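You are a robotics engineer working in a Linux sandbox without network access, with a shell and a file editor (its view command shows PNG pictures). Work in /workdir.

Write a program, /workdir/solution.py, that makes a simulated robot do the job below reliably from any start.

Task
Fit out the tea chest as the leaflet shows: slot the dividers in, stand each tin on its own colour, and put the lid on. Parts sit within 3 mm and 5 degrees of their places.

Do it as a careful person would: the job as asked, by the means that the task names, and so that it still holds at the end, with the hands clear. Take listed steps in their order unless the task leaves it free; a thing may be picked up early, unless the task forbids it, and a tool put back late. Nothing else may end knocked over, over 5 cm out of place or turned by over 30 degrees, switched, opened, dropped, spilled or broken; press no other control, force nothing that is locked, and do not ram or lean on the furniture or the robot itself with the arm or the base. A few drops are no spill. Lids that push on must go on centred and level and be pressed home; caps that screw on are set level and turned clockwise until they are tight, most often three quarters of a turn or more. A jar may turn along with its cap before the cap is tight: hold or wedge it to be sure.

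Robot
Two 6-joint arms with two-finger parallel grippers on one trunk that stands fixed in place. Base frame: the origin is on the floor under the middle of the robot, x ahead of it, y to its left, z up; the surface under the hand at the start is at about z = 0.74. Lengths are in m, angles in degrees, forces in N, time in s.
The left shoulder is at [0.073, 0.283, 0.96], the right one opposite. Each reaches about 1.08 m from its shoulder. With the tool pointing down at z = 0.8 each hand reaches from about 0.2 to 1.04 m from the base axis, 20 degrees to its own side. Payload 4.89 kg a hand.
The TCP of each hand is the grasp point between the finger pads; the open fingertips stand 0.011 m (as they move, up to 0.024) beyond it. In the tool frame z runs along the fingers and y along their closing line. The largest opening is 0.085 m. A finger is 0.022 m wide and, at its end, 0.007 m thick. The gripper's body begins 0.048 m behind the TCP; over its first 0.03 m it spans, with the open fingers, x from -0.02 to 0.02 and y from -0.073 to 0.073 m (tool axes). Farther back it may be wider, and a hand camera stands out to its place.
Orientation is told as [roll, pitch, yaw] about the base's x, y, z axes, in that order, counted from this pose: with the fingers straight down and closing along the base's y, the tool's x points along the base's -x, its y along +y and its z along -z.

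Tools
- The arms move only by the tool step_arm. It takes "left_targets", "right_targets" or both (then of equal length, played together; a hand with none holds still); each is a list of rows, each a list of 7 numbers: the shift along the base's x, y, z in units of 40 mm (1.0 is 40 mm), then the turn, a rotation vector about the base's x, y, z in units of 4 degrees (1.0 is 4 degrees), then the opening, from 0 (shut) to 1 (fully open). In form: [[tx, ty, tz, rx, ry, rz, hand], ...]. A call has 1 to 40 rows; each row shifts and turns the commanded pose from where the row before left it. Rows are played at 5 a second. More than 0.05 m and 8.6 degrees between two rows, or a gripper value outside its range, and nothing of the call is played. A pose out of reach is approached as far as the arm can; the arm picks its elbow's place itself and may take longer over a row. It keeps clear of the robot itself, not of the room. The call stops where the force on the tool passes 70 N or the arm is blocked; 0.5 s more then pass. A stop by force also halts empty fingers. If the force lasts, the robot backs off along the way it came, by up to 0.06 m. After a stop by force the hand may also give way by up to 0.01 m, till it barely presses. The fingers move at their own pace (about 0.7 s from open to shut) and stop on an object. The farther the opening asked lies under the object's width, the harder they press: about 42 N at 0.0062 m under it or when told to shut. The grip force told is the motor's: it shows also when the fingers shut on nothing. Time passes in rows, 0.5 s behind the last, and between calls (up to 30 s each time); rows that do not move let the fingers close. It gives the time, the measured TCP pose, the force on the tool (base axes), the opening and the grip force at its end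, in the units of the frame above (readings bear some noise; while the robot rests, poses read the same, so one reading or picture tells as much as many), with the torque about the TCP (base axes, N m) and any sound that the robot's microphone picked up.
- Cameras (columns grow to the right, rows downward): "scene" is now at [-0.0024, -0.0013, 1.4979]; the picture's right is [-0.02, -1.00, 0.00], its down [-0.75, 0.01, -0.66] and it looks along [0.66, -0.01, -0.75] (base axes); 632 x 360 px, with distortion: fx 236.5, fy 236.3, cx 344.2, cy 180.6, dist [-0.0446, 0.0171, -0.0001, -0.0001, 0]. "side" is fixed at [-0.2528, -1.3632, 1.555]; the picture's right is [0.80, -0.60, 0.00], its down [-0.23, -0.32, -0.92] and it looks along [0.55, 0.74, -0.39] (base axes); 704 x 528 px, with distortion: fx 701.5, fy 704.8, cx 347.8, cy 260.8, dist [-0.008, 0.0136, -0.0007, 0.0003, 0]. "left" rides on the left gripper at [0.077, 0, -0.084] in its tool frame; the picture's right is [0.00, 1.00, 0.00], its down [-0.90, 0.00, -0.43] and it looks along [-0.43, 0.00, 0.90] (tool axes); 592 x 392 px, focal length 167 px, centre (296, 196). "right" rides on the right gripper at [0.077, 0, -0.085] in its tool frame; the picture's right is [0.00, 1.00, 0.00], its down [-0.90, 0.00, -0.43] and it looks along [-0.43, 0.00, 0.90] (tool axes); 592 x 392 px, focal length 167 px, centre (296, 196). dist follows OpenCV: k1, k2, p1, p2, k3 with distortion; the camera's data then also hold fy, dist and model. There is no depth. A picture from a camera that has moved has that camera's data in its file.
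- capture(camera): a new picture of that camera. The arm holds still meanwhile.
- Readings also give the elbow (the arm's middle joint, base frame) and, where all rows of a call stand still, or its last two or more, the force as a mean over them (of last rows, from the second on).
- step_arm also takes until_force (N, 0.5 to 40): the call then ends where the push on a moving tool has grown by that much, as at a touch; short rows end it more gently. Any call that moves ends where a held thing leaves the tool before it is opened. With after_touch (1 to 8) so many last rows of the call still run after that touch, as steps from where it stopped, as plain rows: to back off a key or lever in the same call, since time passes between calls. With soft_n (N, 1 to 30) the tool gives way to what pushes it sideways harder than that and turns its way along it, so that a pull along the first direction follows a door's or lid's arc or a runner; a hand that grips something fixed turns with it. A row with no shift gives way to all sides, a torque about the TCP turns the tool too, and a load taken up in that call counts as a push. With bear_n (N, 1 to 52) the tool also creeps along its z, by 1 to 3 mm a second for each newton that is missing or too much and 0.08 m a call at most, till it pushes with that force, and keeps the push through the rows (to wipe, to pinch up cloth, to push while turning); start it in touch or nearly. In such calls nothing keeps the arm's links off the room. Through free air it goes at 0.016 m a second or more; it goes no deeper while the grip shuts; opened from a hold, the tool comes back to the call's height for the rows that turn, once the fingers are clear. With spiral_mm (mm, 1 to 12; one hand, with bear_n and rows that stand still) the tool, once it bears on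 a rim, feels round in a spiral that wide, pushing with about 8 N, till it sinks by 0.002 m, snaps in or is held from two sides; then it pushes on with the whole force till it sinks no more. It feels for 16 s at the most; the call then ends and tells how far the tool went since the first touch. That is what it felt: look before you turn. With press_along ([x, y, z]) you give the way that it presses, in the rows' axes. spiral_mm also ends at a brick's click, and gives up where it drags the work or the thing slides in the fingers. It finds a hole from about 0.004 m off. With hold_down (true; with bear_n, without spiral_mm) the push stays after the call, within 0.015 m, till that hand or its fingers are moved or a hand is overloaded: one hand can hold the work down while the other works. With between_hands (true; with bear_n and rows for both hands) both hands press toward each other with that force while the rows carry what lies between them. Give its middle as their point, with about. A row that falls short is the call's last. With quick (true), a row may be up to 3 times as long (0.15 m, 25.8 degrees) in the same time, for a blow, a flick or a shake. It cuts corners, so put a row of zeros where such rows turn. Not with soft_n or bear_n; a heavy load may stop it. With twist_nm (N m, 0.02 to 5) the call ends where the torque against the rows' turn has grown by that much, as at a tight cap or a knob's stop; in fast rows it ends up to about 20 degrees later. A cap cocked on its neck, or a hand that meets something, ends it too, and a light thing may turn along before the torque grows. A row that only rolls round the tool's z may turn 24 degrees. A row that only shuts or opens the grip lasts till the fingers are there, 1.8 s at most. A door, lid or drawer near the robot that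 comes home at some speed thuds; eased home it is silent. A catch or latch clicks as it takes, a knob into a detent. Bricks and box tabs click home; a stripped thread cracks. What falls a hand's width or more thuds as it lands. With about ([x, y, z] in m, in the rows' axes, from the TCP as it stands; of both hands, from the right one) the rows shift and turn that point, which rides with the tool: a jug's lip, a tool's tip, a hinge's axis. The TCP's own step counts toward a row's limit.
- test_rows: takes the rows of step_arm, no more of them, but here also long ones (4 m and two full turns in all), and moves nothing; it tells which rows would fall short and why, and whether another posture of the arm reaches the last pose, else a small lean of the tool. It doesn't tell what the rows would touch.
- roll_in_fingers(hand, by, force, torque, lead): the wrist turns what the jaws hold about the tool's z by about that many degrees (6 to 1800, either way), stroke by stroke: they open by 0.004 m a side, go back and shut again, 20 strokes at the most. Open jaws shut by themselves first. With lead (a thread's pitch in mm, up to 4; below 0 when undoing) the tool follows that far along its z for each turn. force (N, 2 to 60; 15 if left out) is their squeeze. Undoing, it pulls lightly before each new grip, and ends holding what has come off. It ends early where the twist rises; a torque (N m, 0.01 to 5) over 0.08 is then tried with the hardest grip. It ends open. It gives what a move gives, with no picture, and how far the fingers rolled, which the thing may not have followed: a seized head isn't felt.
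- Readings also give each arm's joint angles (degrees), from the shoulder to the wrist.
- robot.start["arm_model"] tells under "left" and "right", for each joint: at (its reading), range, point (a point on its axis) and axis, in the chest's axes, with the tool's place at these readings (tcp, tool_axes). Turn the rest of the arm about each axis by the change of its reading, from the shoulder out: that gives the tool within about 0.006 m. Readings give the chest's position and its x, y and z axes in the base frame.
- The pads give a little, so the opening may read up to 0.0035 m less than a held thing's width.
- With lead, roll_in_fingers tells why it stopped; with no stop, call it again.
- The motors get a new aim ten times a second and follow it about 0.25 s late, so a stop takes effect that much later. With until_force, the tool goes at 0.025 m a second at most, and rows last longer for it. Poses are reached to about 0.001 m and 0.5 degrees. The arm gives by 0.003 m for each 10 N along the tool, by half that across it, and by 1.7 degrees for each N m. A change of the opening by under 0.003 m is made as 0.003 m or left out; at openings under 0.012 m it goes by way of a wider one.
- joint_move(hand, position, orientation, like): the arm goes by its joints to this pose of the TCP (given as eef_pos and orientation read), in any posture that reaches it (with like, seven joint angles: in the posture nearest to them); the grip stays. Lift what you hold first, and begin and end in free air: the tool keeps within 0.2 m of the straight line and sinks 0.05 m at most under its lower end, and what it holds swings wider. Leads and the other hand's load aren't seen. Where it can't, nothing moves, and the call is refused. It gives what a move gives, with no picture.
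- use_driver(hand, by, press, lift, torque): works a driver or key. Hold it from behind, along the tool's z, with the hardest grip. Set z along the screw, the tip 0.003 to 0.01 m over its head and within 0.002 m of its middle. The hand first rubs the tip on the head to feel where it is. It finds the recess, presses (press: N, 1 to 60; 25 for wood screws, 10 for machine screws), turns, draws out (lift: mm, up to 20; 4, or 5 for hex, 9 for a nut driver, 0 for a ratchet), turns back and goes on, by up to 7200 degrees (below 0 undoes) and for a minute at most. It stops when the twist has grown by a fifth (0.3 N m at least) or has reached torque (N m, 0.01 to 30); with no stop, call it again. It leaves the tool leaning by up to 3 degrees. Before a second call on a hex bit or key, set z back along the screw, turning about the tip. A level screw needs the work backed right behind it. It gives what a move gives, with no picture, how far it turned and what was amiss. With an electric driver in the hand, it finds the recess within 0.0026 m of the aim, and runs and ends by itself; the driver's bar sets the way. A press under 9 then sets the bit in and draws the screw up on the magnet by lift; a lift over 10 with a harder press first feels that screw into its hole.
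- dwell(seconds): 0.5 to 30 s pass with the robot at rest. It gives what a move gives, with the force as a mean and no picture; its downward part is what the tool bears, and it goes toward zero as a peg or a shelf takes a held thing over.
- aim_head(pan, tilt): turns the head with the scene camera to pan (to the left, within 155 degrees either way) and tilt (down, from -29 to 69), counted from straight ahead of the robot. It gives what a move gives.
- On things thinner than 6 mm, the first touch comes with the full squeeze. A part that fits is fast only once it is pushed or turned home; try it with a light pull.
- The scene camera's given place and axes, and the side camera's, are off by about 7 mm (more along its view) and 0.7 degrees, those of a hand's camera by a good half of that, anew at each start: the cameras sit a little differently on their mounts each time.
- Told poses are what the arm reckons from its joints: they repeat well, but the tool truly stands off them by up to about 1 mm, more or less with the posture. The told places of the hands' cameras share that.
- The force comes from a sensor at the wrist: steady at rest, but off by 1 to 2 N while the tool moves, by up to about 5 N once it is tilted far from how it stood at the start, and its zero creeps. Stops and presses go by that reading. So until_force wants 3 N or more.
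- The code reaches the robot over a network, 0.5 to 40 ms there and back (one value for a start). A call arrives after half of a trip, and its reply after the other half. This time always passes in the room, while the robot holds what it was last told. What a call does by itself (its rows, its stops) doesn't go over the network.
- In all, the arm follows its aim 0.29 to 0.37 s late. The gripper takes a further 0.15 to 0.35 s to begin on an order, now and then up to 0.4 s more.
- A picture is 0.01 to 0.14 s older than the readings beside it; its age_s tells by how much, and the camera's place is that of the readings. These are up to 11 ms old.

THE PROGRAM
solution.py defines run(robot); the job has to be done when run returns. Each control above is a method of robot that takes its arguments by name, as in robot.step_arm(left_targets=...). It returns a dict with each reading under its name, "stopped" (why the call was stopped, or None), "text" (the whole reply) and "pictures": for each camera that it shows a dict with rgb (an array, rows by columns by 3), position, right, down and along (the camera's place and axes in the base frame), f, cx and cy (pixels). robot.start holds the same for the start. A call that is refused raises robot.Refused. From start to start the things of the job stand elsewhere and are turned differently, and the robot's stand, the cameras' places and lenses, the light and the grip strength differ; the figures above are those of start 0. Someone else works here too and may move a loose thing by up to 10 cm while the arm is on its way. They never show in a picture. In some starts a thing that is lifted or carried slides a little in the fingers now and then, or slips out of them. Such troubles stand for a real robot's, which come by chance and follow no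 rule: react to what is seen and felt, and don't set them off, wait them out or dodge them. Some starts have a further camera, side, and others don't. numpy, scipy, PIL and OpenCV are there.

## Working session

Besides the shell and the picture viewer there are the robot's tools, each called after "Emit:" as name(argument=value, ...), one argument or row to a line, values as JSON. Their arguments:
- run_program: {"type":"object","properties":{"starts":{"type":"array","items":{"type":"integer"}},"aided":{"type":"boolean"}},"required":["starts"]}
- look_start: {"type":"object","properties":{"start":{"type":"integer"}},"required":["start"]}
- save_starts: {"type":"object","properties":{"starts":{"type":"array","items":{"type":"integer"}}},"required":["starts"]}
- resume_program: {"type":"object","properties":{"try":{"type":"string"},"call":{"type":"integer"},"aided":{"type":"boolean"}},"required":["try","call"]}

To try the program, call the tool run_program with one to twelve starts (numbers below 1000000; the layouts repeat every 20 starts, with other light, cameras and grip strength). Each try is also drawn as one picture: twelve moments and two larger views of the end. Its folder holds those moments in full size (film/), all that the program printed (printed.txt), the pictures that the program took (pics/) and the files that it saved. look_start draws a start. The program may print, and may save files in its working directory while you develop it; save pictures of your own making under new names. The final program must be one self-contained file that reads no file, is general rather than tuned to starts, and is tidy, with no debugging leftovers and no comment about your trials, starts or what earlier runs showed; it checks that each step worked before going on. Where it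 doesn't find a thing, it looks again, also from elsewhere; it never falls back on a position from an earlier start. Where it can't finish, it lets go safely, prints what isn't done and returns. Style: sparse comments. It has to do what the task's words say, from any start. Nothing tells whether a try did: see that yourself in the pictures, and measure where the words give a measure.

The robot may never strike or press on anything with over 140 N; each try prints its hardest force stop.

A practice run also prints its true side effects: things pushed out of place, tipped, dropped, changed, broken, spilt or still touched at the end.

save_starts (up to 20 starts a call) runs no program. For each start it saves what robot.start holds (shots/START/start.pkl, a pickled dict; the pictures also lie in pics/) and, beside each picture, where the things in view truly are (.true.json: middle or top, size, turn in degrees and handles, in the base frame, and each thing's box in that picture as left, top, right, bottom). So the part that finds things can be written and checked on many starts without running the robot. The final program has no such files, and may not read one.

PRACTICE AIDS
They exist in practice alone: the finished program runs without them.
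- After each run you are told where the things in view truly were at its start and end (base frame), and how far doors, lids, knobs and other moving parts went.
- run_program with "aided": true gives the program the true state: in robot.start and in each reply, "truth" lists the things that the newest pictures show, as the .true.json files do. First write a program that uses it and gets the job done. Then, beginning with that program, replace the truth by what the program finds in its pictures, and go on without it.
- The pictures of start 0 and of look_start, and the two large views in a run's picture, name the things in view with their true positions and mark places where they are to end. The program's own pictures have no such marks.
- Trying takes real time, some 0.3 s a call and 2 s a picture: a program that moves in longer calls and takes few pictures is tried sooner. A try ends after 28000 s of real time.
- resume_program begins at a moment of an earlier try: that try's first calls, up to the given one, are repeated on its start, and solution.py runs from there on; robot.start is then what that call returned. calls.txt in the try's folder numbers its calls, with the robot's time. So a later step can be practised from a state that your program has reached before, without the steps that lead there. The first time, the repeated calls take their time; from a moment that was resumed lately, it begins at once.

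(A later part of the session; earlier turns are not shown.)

View /workdir/v/a.png

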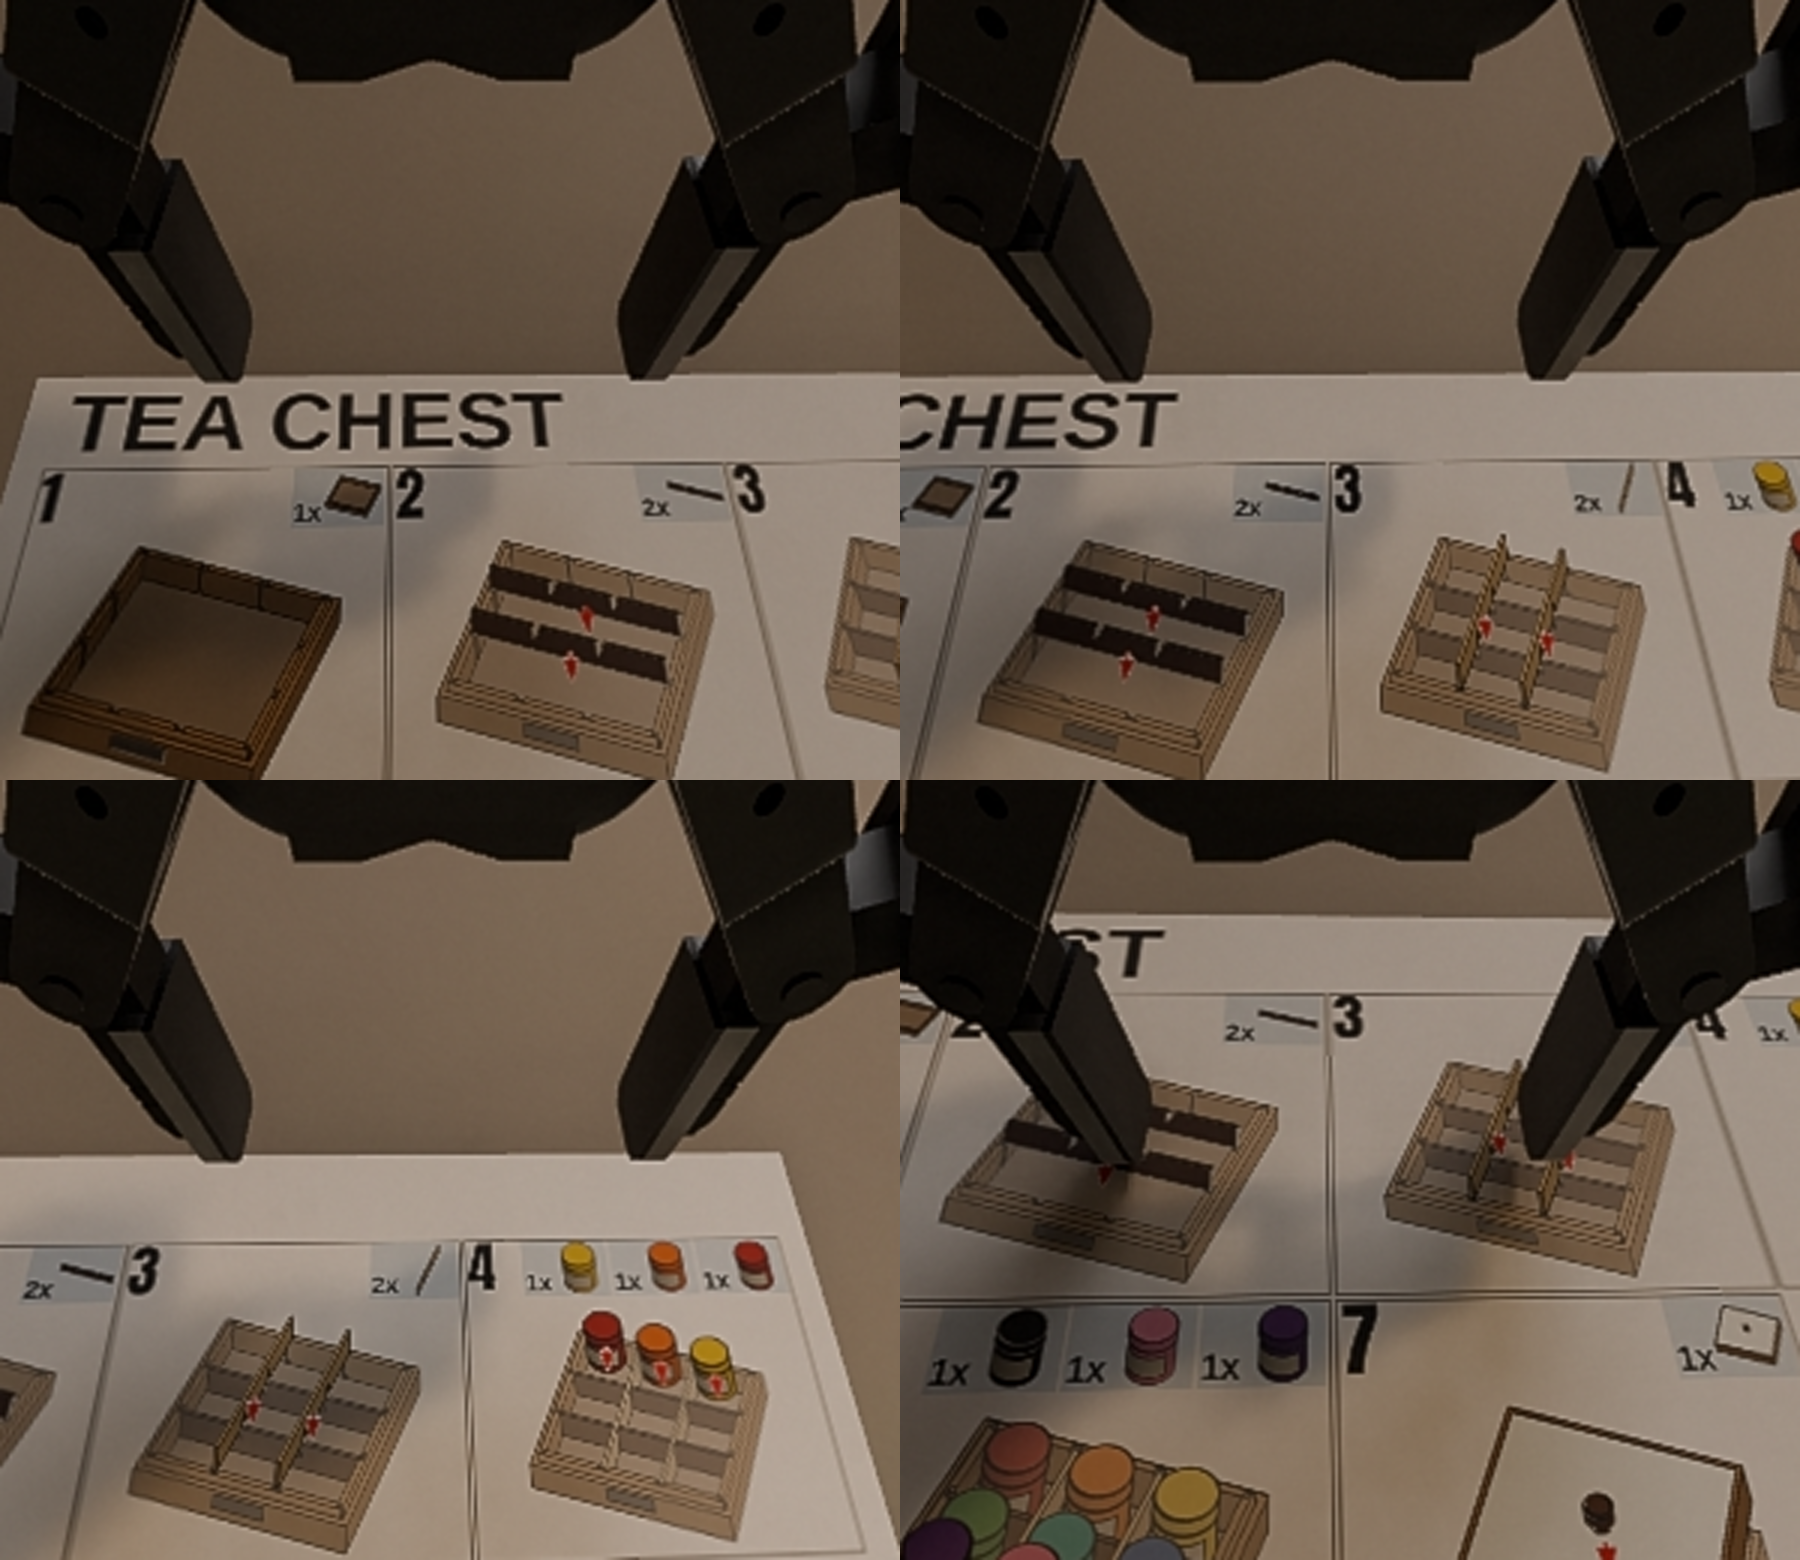

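View /workdir/v/b.png

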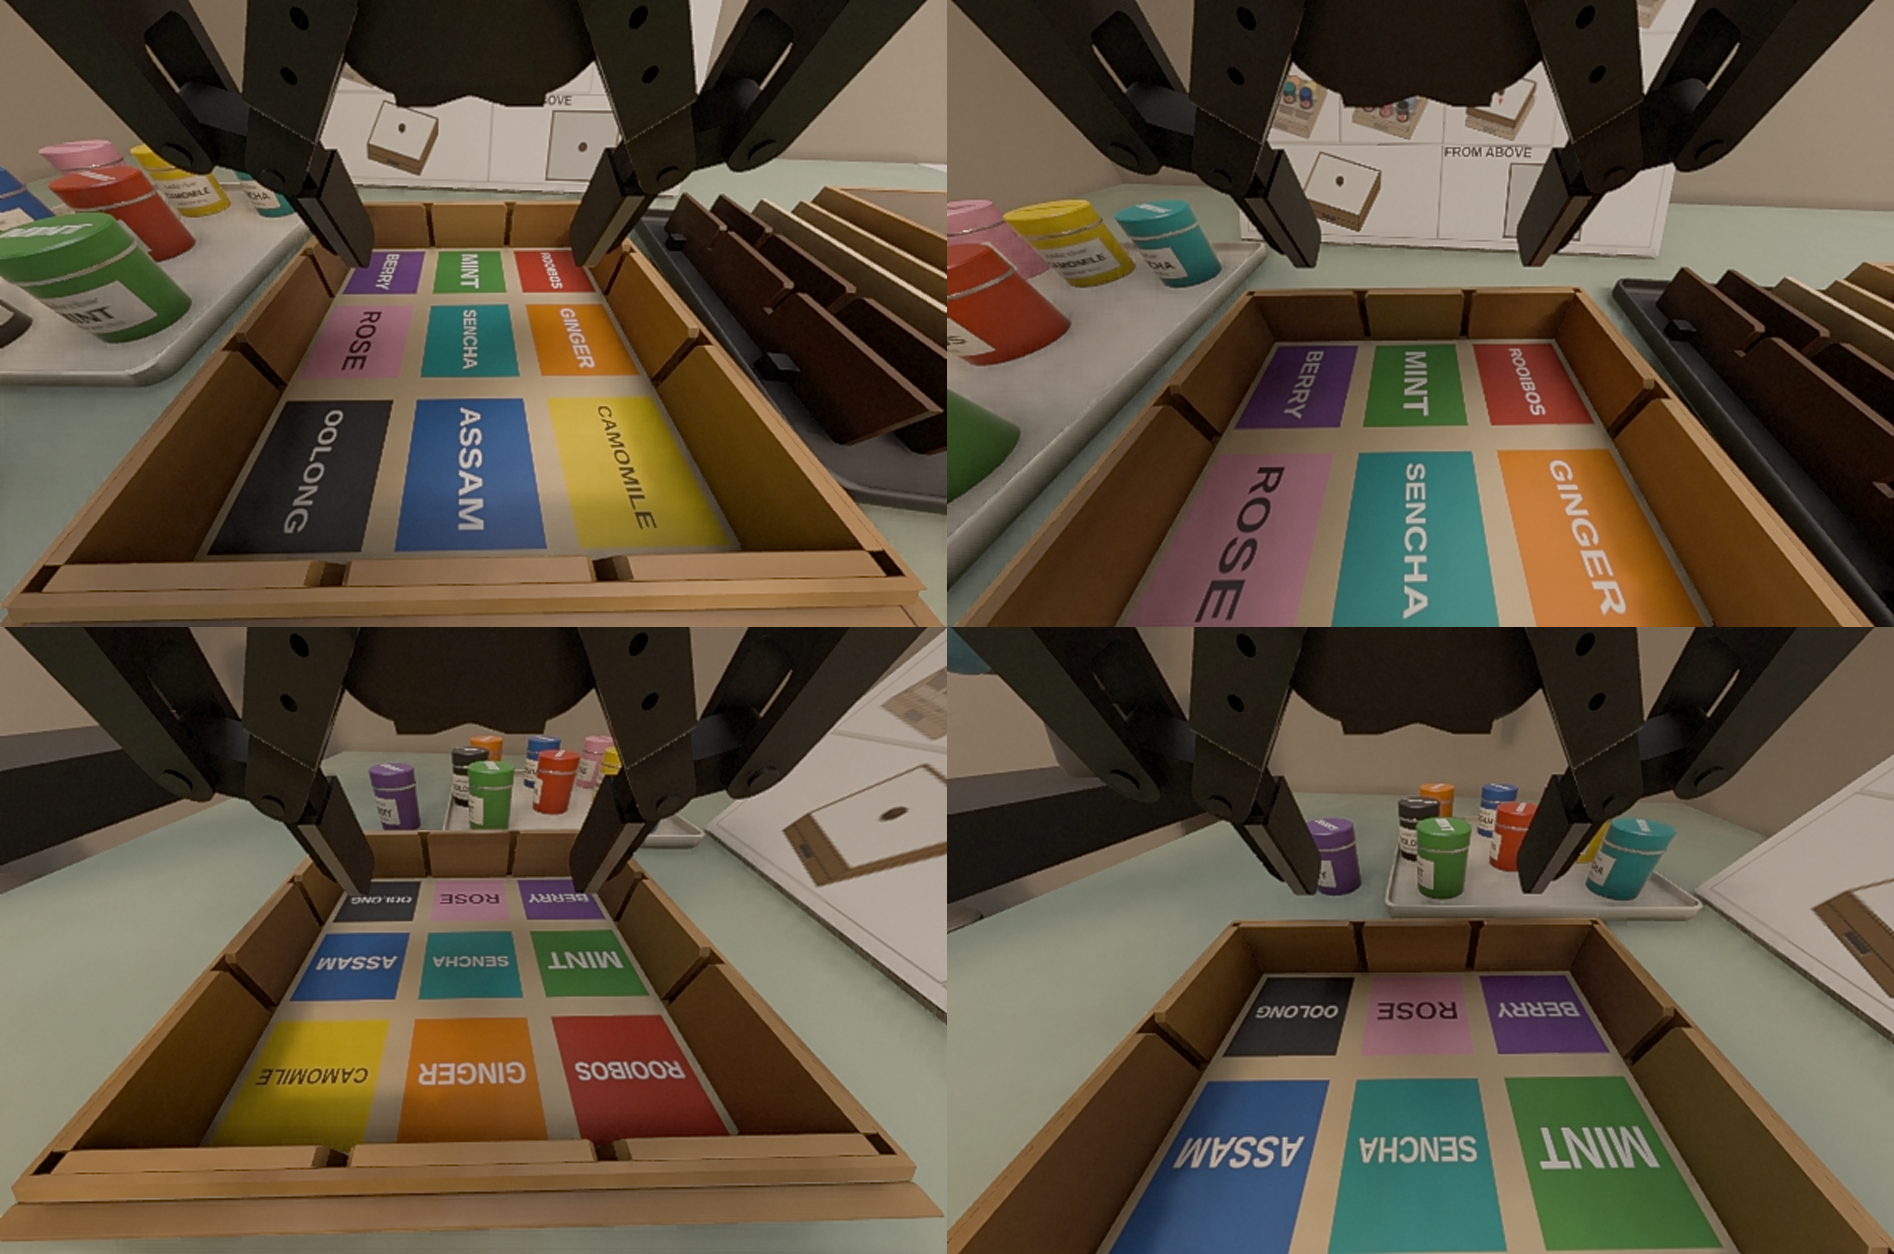

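```bash
cd /workdir; cat > cal0.py <<'E'
import pickle,numpy as np,cv2
from scipy.spatial.transform import Rotation as Rot
from scipy.optimize import least_squares
from scipy.ndimage import map_coordinates
S=pickle.load(open('runs/002_start0/explore0.pkl','rb'))+pickle.load(open('runs/003_start0/explore1.pkl','rb'))
P=[list(o['pictures'].values())[0] for o in S]
def cam(p,c=np.zeros(7)):
    R=np.array([p['right'],p['down'],p['along']]); U,_,V=np.linalg.svd(R); R=U@V
    return p['position']+R.T@c[:3], Rot.from_rotvec(c[3:6]).as_matrix()@R, p['f']*(1+c[6])
def proj(p,X,c):
    o,R,f=cam(p,c); q=(X-o)@R.T
    return q[...,:2]/q[...,2:]*f+[p['cx'],p['cy']]
def W(pose,X):
    a=pose[3]; R=np.array([[np.cos(a),-np.sin(a),0],[np.sin(a),np.cos(a),0],[0,0,1]])
    return X@R.T+pose[:3]
def rect(p,c,pose,z,half=(0.115,0.11),res=0.00025):
    xs=np.arange(-half[0],half[0]+1e-9,res); ys=np.arange(half[1],-half[1]-1e-9,-res)
    X,Y=np.meshgrid(xs,ys); uv=proj(p,W(pose,np.stack([X,Y,0*X+z],-1)),c).astype(np.float32)
    return cv2.remap(p['rgb'],uv[...,0],uv[...,1],cv2.INTER_CUBIC)
def edges(g):
    px,py,hx,hy=g; E=[]
    for i in(-1,0,1):
        for j in(-1,0,1):
            for t in np.linspace(-.8,.8,9):
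                for s in(-1,1):
                    E.append([i*px+s*hx,j*py+t*hy,0,0,1,0]); E.append([i*px+t*hx,j*py+s*hy,0,1,0,0])
    return np.array(E)
def measure(p,c,pose,g,r):
    E=edges(g); X=W(pose,E[:,:3]); uv=proj(p,X,c); t=proj(p,W(pose,E[:,:3]+1e-4*E[:,3:]),c)-uv
    t/=np.linalg.norm(t,axis=1,keepdims=True); n=t[:,::-1]*[1,-1]
    o,R,f=cam(p,c)
    a=pose[3]; ol=(o-pose[:3])@np.array([[np.cos(a),-np.sin(a),0],[np.sin(a),np.cos(a),0],[0,0,1]])
    k=0.037/ol[2]; h=E[:,:2]+(ol[:2]-E[:,:2])*k
    ok=(abs(h[:,0])<0.088)&(abs(h[:,1])<0.082)&(uv[:,0]>8)&(uv[:,0]<584)&(uv[:,1]>8)&((uv[:,1]<215)|((abs(uv[:,0]-296)<50)&(uv[:,1]<310)))
    s=np.arange(-r,r+.01,.25); im=cv2.GaussianBlur(p['rgb'].astype(np.float32),(0,0),0.7)
    q=uv[:,None]+s[None,:,None]*n[:,None]
    f_=lambda q:np.stack([map_coordinates(im[...,k],[q[...,1],q[...,0]],order=1) for k in range(3)],-1)
    G=np.linalg.norm(sum(f_(q+n[:,None]*.75+t[:,None]*w)-f_(q-n[:,None]*.75+t[:,None]*w) for w in(-1,0,1)),axis=-1)
    b=G.argmax(1); ok&=(b>1)&(b<len(s)-2)&(G.max(1)>25)
    w=np.clip(G-0.6*G.max(1,keepdims=True),0,None)*(abs(s[None]-s[b][:,None])<2.1)
    d=(w*s).sum(1)/(w.sum(1)+1e-9)
    return np.where(ok)[0],(uv+d[:,None]*n)[ok],n[ok]
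if __name__=='__main__':
    idx=[7,8,9,10]+list(range(23,35))
    x=np.r_[np.zeros(7),0.613,-0.015,0.746,np.radians(-172),0.061,0.057,0.026,0.024]
    cv2.imwrite('v/a.png',np.vstack([np.hstack([rect(P[i],x[:7],x[7:11],0,res=0.0007) for i in idx[k:k+4]]) for k in(0,4,8,12)])[...,::-1])
    for r in (7,6,5,4,3,3,2.5):
        M=[measure(P[i],x[:7],x[7:11],x[11:],r) for i in idx]
        def res(x,split=False):
            E=edges(x[11:]); o=[((proj(P[i],W(x[7:11],E[k,:3]),x[:7])-uv)*n).sum(1) for i,(k,uv,n) in zip(idx,M)]
            return o if split else np.concatenate(o)
        x=least_squares(res,x,loss='cauchy',f_scale=max(.3,r/5),x_scale=1e-3).x
        print(r,np.round(x[:3]*1e3,2),np.round(np.degrees(x[3:6]),2),round(x[6],4),np.round(x[7:10],4),round(np.degrees(x[10]),2),np.round(x[11:]*1e3,2),np.median(abs(res(x))))
    print([ (len(e),round(np.median(abs(e)),2)) for e in res(x,True)])
    np.save('cal0.npy',x)
    for i,(k,uv,n) in zip(idx,M):
        E=edges(x[11:])
        y=least_squares(lambda y:((proj(P[i],W(y,E[k,:3]),x[:7])-uv)*n).sum(1),x[7:11],loss='cauchy',f_scale=.4,x_scale=1e-3).x
        print(i,np.round((y-x[7:11])[:3]*1e3,2),round(np.degrees(y[3]-x[10]),2))
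E
python3 cal0.py
```

```text
7 [-0.19  2.77  2.11] [-0.36 -0.   -0.3 ] 0.0239 [ 0.6124 -0.0151  0.7479] -171.62 [62.08 58.13 25.59 23.88] 0.40289464018814214
6 [-0.21  2.19  3.06] [-0.14 -0.02 -0.32] 0.0195 [ 0.6123 -0.0152  0.7479] -171.56 [62.03 58.3  25.52 24.04] 0.4206964294184378
5 [-0.2   2.11  3.35] [-0.09 -0.02 -0.31] 0.0164 [ 0.6123 -0.0152  0.748 ] -171.56 [61.97 58.14 25.49 23.92] 0.31182486604417736
4 [-0.22  2.01  3.67] [-0.03 -0.04 -0.3 ] 0.013 [ 0.6123 -0.0151  0.748 ] -171.56 [61.94 58.01 25.46 23.82] 0.2070098062804812
3 [-0.19  1.89  4.23] [ 0.03 -0.03 -0.3 ] 0.0079 [ 0.6123 -0.0151  0.748 ] -171.56 [61.9  57.9  25.42 23.74] 0.1399532554564522
3 [-0.18  1.88  4.3 ] [ 0.04 -0.03 -0.29] 0.0074 [ 0.6123 -0.0151  0.748 ] -171.56 [61.89 57.88 25.41 23.73] 0.13338541630253267
2.5 [-0.15  1.79  4.56] [ 0.08 -0.02 -0.29] 0.0054 [ 0.6123 -0.0151  0.748 ] -171.57 [61.86 57.84 25.39 23.7 ] 0.11256656145965845
[(259, np.float64(0.06)), (246, np.float64(0.15)), (253, np.float64(0.14)), (276, np.float64(0.13)), (274, np.float64(0.09)), (241, np.float64(0.1)), (246, np.float64(0.18)), (140, np.float64(0.12)), (277, np.float64(0.14)), (212, np.float64(0.13)), (263, np.float64(0.09)), (159, np.float64(0.13)), (272, np.float64(0.09)), (251, np.float64(0.14)), (258, np.float64(0.08)), (179, np.float64(0.1))]
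7 [-0.02  0.05  0.09] 0.02
8 [ 0.1  -0.02 -0.5 ] 0.0
9 [-0.1  -0.13  0.27] 0.01
10 [-0.04 -0.08 -0.25] -0.01
23 [-0.01 -0.03 -0.04] 0.03
24 [-0.04  0.06 -0.01] -0.02
25 [-0.11 -0.15  0.11] -0.05
26 [-0.09  0.06 -0.09] -0.01
27 [ 0.24  0.08 -0.31] -0.03
28 [ 0.01  0.27 -0.01] -0.03
29 [-0.02 -0.1   0.13] -0.05
30 [-0.07  0.21 -0.  ] -0.02
31 [-0.07 -0.16 -0.29] 0.02
32 [0.22 0.03 0.08] -0.02
33 [ 0.04 -0.01  0.11] -0.01
34 [-0.07  0.05 -0.04] 0.0
```

```bash
cd /workdir; sed -i 's/for r in (7,6,5,4,3,3,2.5):/for r in (7,6,5,4,3,3,2.5,2.5,2.5,2.5,2.5):/; s/return q\[...,:2\]\/q\[...,2:\]\*f+\[p\[.cx.\],p\[.cy.\]\]/return q[...,:2]\/q[...,2:]*f+[p["cx"]-.5,p["cy"]-.5]/' cal0.py; python3 cal0.py | sed -n 9,12p
cat > r1.py <<'E'
from cal0 import *
x=np.load('cal0.npy'); pose=x[7:11].copy(); pose[2]=0
def grid(im,half,res,step=0.01):
    im=(255*(im/255.)**0.7).astype(np.uint8).copy()
    for v in np.arange(-0.11,0.1101,step):
        u=int(round((v+half[0])/res)); cv2.line(im,(u,0),(u,10),(0,255,255),1);cv2.line(im,(u,im.shape[0]-10),(u,im.shape[0]),(0,255,255),1)
        u=int(round((half[1]-v)/res)); cv2.line(im,(0,u),(10,u),(0,255,255),1);cv2.line(im,(im.shape[1]-10,u),(im.shape[1],u),(0,255,255),1)
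    return im
a=[grid(rect(P[i],x[:7],pose,0.783),(0.115,0.11),0.00025) for i in (24,28)]
cv2.imwrite('v/a.png',np.hstack(a)[...,::-1])
E
python3 r1.py
```

```text
2.5 [-0.26  1.66  5.06] [-0.04  0.1  -0.29] 0.0029 [ 0.6123 -0.0151  0.748 ] -171.58 [61.86 57.83 25.39 23.69] 0.10997263098714069
2.5 [-0.26  1.66  5.06] [-0.04  0.1  -0.29] 0.0029 [ 0.6123 -0.0151  0.748 ] -171.58 [61.86 57.83 25.39 23.69] 0.11004319133479143
2.5 [-0.26  1.66  5.06] [-0.04  0.1  -0.29] 0.0029 [ 0.6123 -0.0151  0.748 ] -171.58 [61.86 57.83 25.39 23.69] 0.11010357221242328
[(258, np.float64(0.06)), (249, np.float64(0.15)), (244, np.float64(0.13)), (281, np.float64(0.14)), (261, np.float64(0.09)), (242, np.float64(0.09)), (247, np.float64(0.16)), (140, np.float64(0.13)), (281, np.float64(0.12)), (211, np.float64(0.14)), (264, np.float64(0.08)), (162, np.float64(0.11)), (264, np.float64(0.1)), (245, np.float64(0.1)), (248, np.float64(0.1)), (180, np.float64(0.1))]
```

View /workdir/v/a.png

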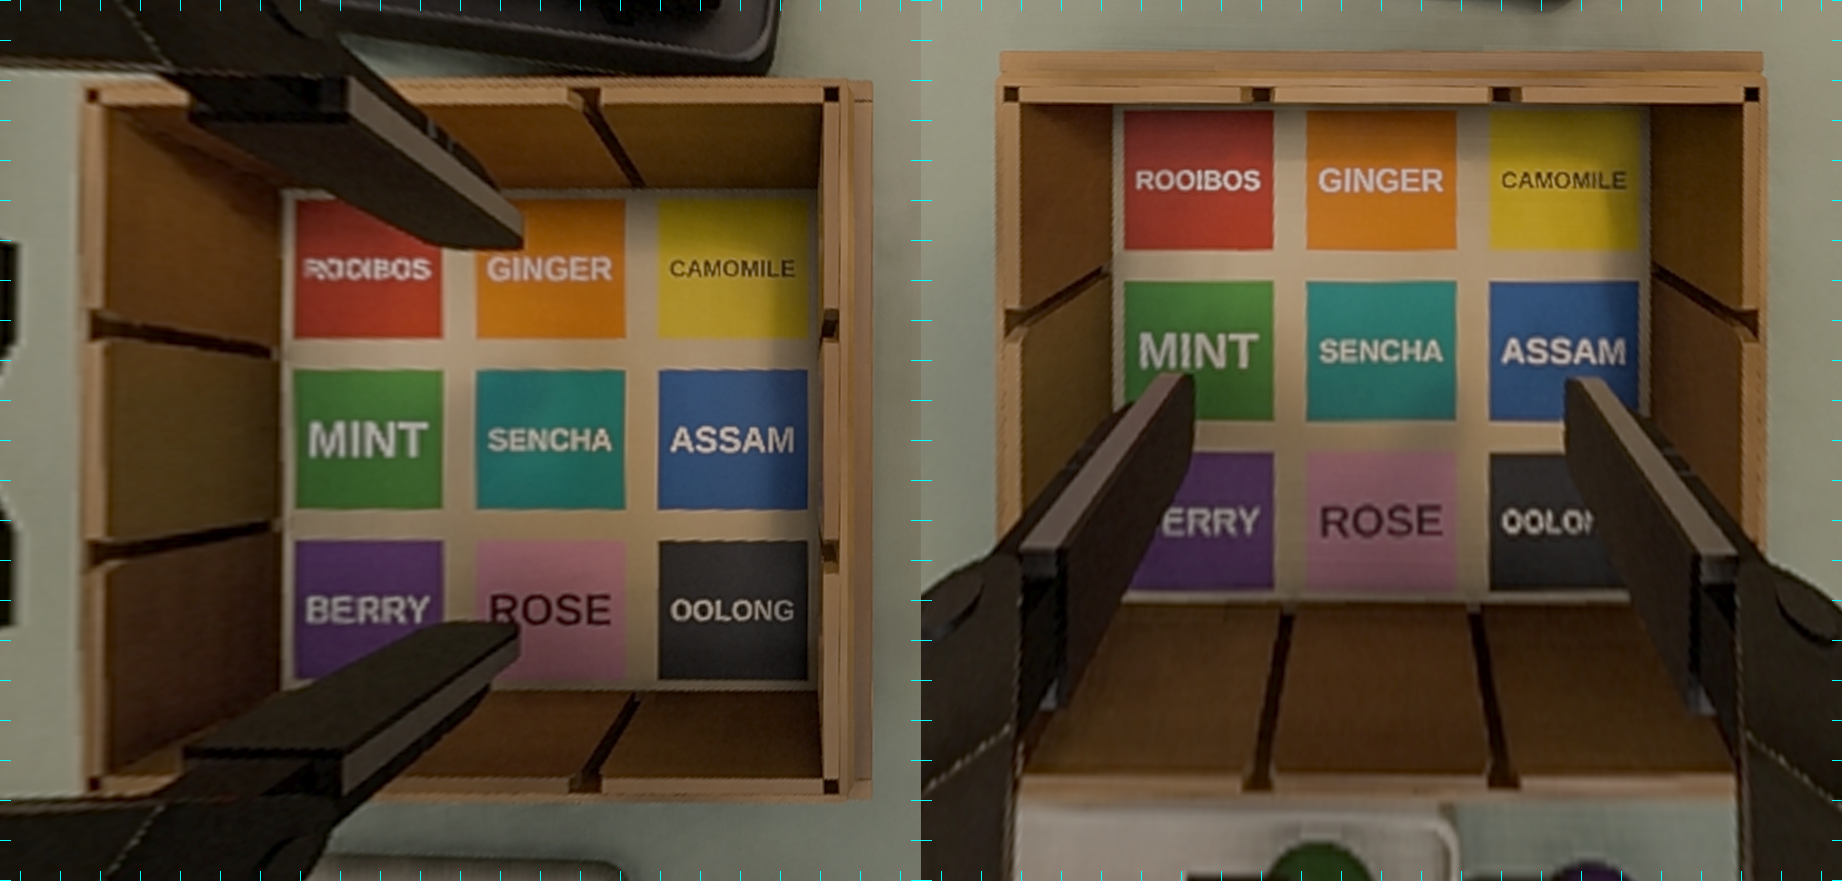

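```bash
cd /workdir; cat > r2.py <<'E'
from cal0 import *
x=np.load('cal0.npy')
def grid(im,half,res,step=0.01):
    im=(255*(im/255.)**0.55).astype(np.uint8).copy()
    for v in np.arange(-0.11,0.1101,step):
        u=int(round((v+half[0])/res)); cv2.line(im,(u,0),(u,10),(0,255,255),1);cv2.line(im,(u,im.shape[0]-10),(u,im.shape[0]),(0,255,255),1)
        u=int(round((half[1]-v)/res)); cv2.line(im,(0,u),(10,u),(0,255,255),1);cv2.line(im,(im.shape[1]-10,u),(im.shape[1],u),(0,255,255),1)
    return im
pose=np.array([0.673,-0.215,0,0])
a=[grid(rect(P[i],x[:7],pose,0.776,half=(0.11,0.07)),(0.11,0.07),0.00025) for i in (11,14,15,13)]
cv2.imwrite('v/a.png',np.vstack([np.hstack(a[:2]),np.hstack(a[2:])])[...,::-1])
E
python3 r2.py
```

```text
(no output)
```

View /workdir/v/a.png

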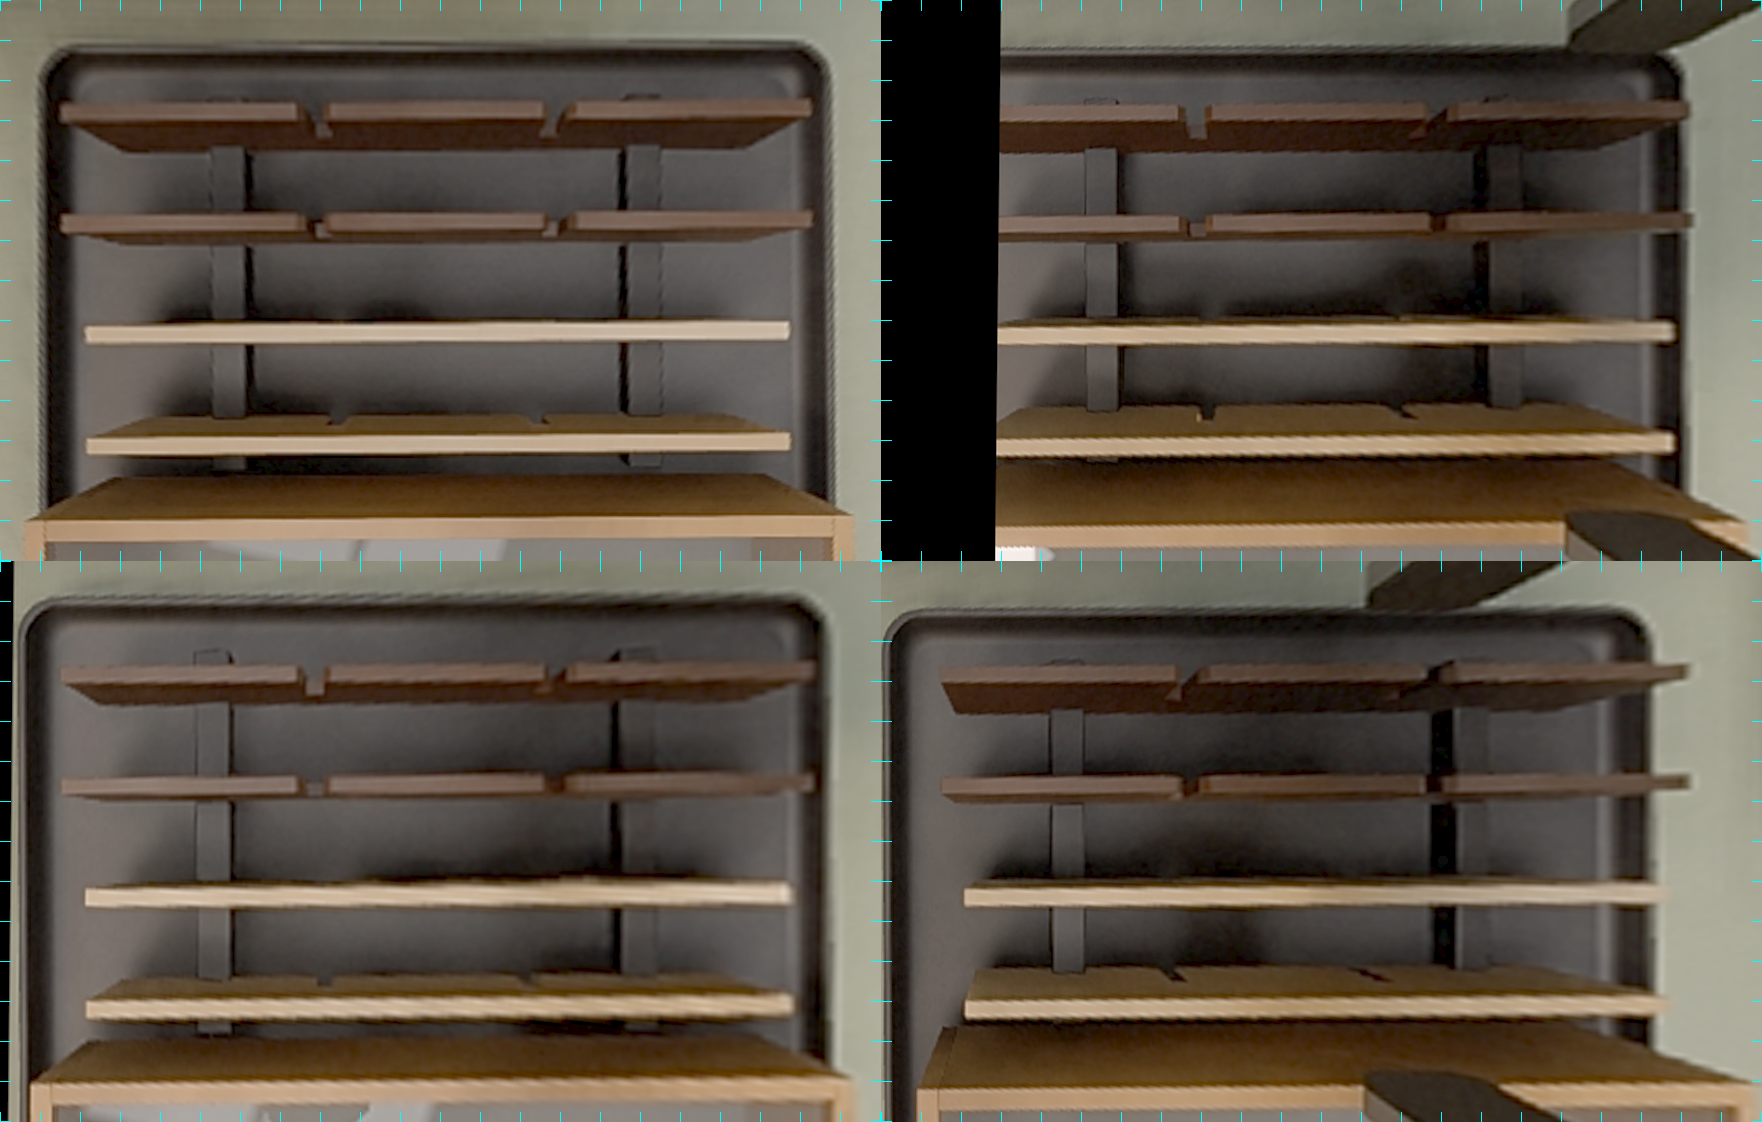

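```bash
cd /workdir; cat > r3.py <<'E'
# plane-sweep cross-section: for a straight profile, accumulate the edge strength over views
from cal0 import *
import sys
x=np.load('cal0.npy')
def section(pose,axis,sgn,idx,r0,r1,z0,z1,spans):
    rs=np.arange(r0,r1,0.0001); zs=np.arange(z1,z0,-0.0001); Rr,Z=np.meshgrid(rs,zs); out=[]
    for i in idx:
        p=P[i]; im=p['rgb'].astype(np.float32); acc=0;n=0
        for t in spans:
            X=np.stack([Rr*sgn,Rr*0+t,Z],-1) if axis==0 else np.stack([Rr*0+t,Rr*sgn,Z],-1)
            uv=proj(p,W(pose,X),x[:7]).astype(np.float32)
            if uv[...,1].max()>215 or uv.min()<1 or uv[...,0].max()>590: continue
            acc=acc+cv2.remap(im,uv[...,0],uv[...,1],cv2.INTER_CUBIC);n+=1
        if n<4: continue
        a=cv2.GaussianBlur(acc/n,(0,0),1.5); g=np.sqrt((cv2.Sobel(a,-1,1,0)**2+cv2.Sobel(a,-1,0,1)**2).sum(-1))
        out.append(g/np.percentile(g,98))
    o=np.clip(np.mean([np.clip(g,0,1)**.7 for g in out],0)*300,0,255).astype(np.uint8)
    o=cv2.cvtColor(cv2.resize(o,None,fx=2,fy=2),8)
    for r in np.arange(np.ceil(r0*500)/500,r1,0.002):
        u=int((r-r0)/0.00005); cv2.line(o,(u,0),(u,8),(0,255,255)); cv2.putText(o,f'{r*1e3:.0f}',(u-10,20),0,.35,(0,255,255))
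    for z in np.arange(np.ceil(z0*500)/500,z1,0.002):
        u=int((z1-z)/0.00005); cv2.line(o,(0,u),(8,u),(0,255,255)); cv2.putText(o,f'{z*1e3:.0f}',(10,u+4),0,.35,(0,255,255))
    print(len(out))
    return o
if __name__=='__main__':
    pose=x[7:11].copy(); pose[2]=0
    idx=list(range(1,17))+list(range(23,38))
    sp=np.r_[np.arange(-.022,.022,.002),np.arange(.04,.07,.002),-np.arange(.04,.07,.002)]
    cv2.imwrite('v/a.png',np.hstack([section(pose,0,1,idx,.086,.110,.768,.790,sp),section(pose,1,1,idx,.080,.104,.768,.790,sp),section(pose,1,-1,idx,.080,.104,.768,.790,sp)]))
E
python3 r3.py
```

```text
9
27
13
```

View /workdir/v/a.png

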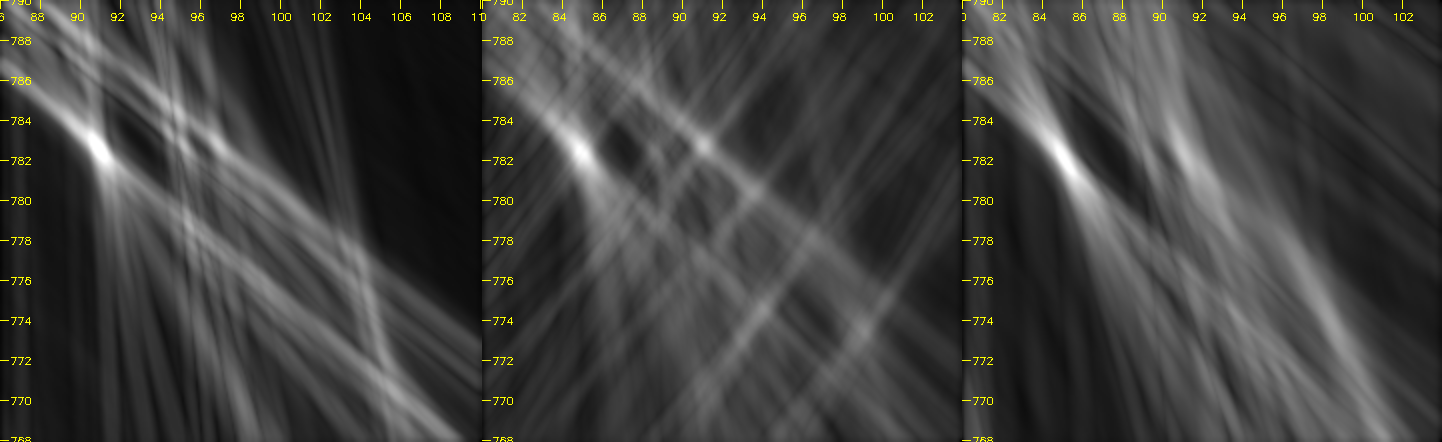

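```bash
cd /workdir; cat > r4.py <<'E'
from r3 import *
idx=list(range(1,17))+list(range(23,42))
pose=np.array([0.6735,-0.378,0,0])
sp=np.arange(-.07,.07,.004)
a=section(pose,1,1,idx,.092,.116,.768,.790,sp)
pose=np.array([0.6725,-0.229,0,0])
b=section(pose,1,1,idx,-.012,.012,.764,.786,sp)
pose=np.array([0.6725,-0.173,0,0])
c=section(pose,1,1,idx,-.012,.012,.764,.786,np.r_[np.arange(-.022,.022,.002),np.arange(.04,.07,.002),-np.arange(.04,.07,.002)])
cv2.imwrite('v/a.png',np.hstack([a,b,c]))
pose=x[7:11].copy()
def col(p,X,c=x[:7]):
    uv=proj(p,np.array(X,float),c).astype(np.float32).reshape(1,-1,2); return np.median(cv2.remap(p['rgb'],uv[...,0],uv[...,1],1)[0],0)
for v in (7,23):
  for j in(1,0,-1):
    print([col(P[v],W(pose,np.array([[i*.062+a,j*.058+b,0] for a in(-.015,0,.015) for b in(-.015,.015)]))).tolist() for i in(-1,0,1)])
  print('cream',col(P[v],W(pose,np.array([[.031,t,0] for t in np.arange(-.05,.05,.01)]))),'rim',col(P[v],W(pose,np.array([[t,.088,.0345] for t in np.arange(-.05,.05,.01)]))),'table',col(P[v],W(pose,np.array([[t,-.13,-.008] for t in np.arange(-.05,.05,.01)]))))
for v in (11,15):
  print('dark',col(P[v],[[t,-.201,.776] for t in np.arange(.6,.75,.01)]),'light',col(P[v],[[t,-.229,.776] for t in np.arange(.6,.75,.01)]),'tray',col(P[v],[[t,-.215,.776] for t in np.arange(.6,.75,.01)]))
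print('lidframe',col(P[16],[[t,-.2755,.78] for t in np.arange(.6,.75,.01)]),'glass',col(P[16],[[t,-.33,.78] for t in np.arange(.6,.75,.01)]),'knob',col(P[16],[[.6735,-.378,.808]]))
import json
for s in range(20):
    T={}
    for c in('scene','left'):
        for t in json.load(open(f'shots/{s}/pics/000_{c}.true.json'))['things']:
            if 'tin' in t['name']: T[t['name']]=(t['yaw'],t['tilt'])
    print(s,[int(T[k][0]) for k in sorted(T)],max(v[1] for v in T.values()))
E
python3 r4.py
```

```text
20
22
28
[[87.5, 22.0, 13.0], [126.5, 60.0, 13.0], [107.5, 82.5, 17.0]]
[[42.0, 75.5, 25.0], [31.5, 90.0, 79.5], [42.0, 61.5, 95.5]]
[[42.0, 20.5, 40.5], [127.0, 75.0, 79.0], [29.0, 26.5, 25.0]]
cream [154.5 125.   89.5] rim [136.   95.   58.5] table [60.  62.5 52. ]
[[87.0, 21.0, 12.5], [119.0, 56.0, 9.5], [96.0, 73.5, 15.5]]
[[40.5, 74.5, 24.5], [25.5, 82.0, 72.5], [33.5, 52.5, 85.0]]
[[41.5, 20.5, 41.0], [116.5, 66.5, 68.0], [24.5, 22.5, 20.5]]
cream [140.5 113.   80. ] rim [129.   90.   55.5] table [53.  54.5 45. ]
dark [66. 46. 35.] light [161.5 136.5 111.5] tray [33.  30.5 29. ]
dark [65.  44.5 33.5] light [170.  138.  105.5] tray [29.  26.  24.5]
lidframe [108.5  80.5  55. ] glass [61.  56.  51.5] knob [50. 32. 22.]
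0 [-57, -42, -57, -108, -74, -16, -106, -74, -108] 0
1 [-70, -104, -70, -121, -87, -121, -104, -87, -121] 0
2 [-72, 169, -72, -123, -89, 157, -106, -89, -88] 0
3 [-62, 55, -62, -113, 108, -113, -96, -79, 17] 0
4 [-67, 1, -94, -118, -84, -118, -116, -84, -118] 0
5 [-64, -98, -64, -115, -119, -115, -103, -81, -115] 0
6 [-57, -91, -57, -108, -74, -108, -91, -74, -42] 0
7 [-60, -94, -60, -111, -77, -111, -94, -77, -111] 0
8 [-53, 30, -53, -104, -70, -104, -72, -70, -104] 0
9 [-60, -94, -121, -111, -44, -111, -94, -77, -111] 0
10 [-58, -92, -58, -109, -75, -109, 157, -75, -109] 0
11 [-65, -99, 18, -116, -31, -116, -100, -82, -168] 0
12 [-65, -99, -65, -116, -82, -116, -99, -82, -46] 0
13 [-59, -93, -59, -110, -76, -110, -93, -76, 73] 0
14 [-65, -99, -65, -116, 121, -116, -99, -82, -102] 0
15 [-61, -157, 84, -112, -78, 11, 124, -78, -112] 0
16 [-61, -95, -61, -112, -78, -112, -95, -78, -112] 0
17 [-71, -105, 111, -122, -88, -122, -3, -88, -122] 0
18 [-69, 6, 16, -120, 60, 66, -94, -86, -120] 0
19 [-65, -99, -65, -116, 167, 141, -99, -82, 65] 0
```

View /workdir/v/a.png

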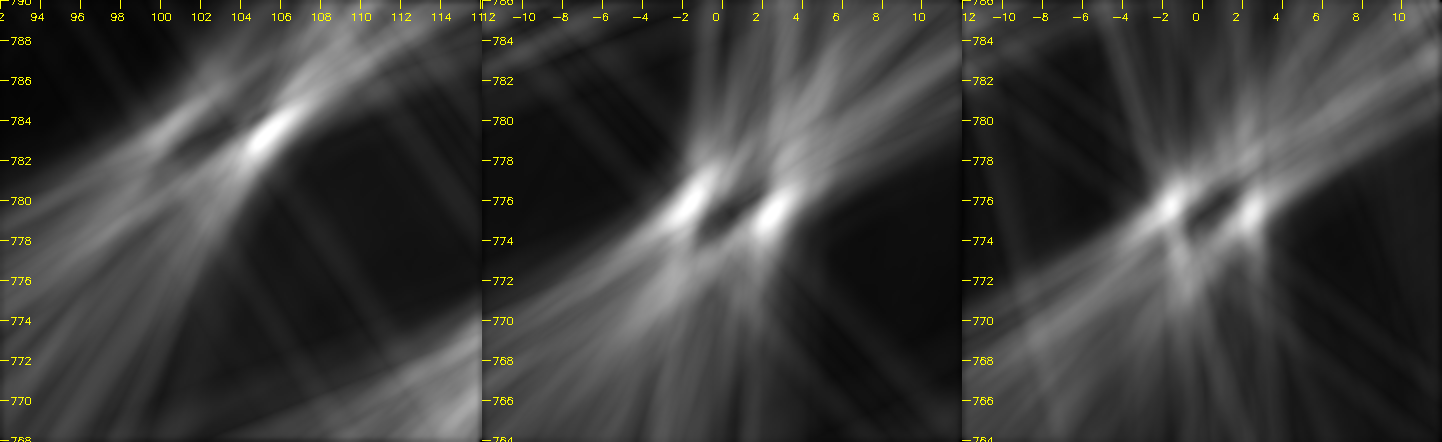

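```bash
cd /workdir; cat > r5.py <<'E'
import pickle,cv2,numpy as np
ims=[]
for s in range(20):
    p=pickle.load(open(f'shots/{s}/start.pkl','rb'))['pictures']['scene']
    xs=np.arange(1.25,0.3,-0.004); ys=np.arange(0.85,-0.65,-0.004); Y,X=np.meshgrid(ys,xs)
    q=(np.stack([X,Y,X*0+0.74],-1)-p['position'])@np.array([p['right'],p['down'],p['along']]).T
    xy=q[...,:2]/q[...,2:]; r2=(xy**2).sum(-1,keepdims=True); xy=xy*(1+p['dist'][0]*r2+p['dist'][1]*r2*r2)
    uv=(xy*[p['f'],p['fy']]+[p['cx'],p['cy']]).astype(np.float32)
    im=cv2.remap(p['rgb'],uv[...,0],uv[...,1],1); im=(255*(im/255.)**.7).astype(np.uint8).copy()
    for x in(0.8,0.9,1.0,1.1): im[int((1.25-x)/.004),::4]=(255,0,0)
    for y in(0,0.6): im[::4,int((.85-y)/.004)]=(255,0,0)
    cv2.putText(im,str(s),(5,20),0,.6,(255,255,0),2); ims.append(im)
cv2.imwrite('v/a.png',np.vstack([np.hstack(ims[i:i+5]) for i in range(0,20,5)])[...,::-1])
E
python3 r5.py
```

```text
(no output)
```

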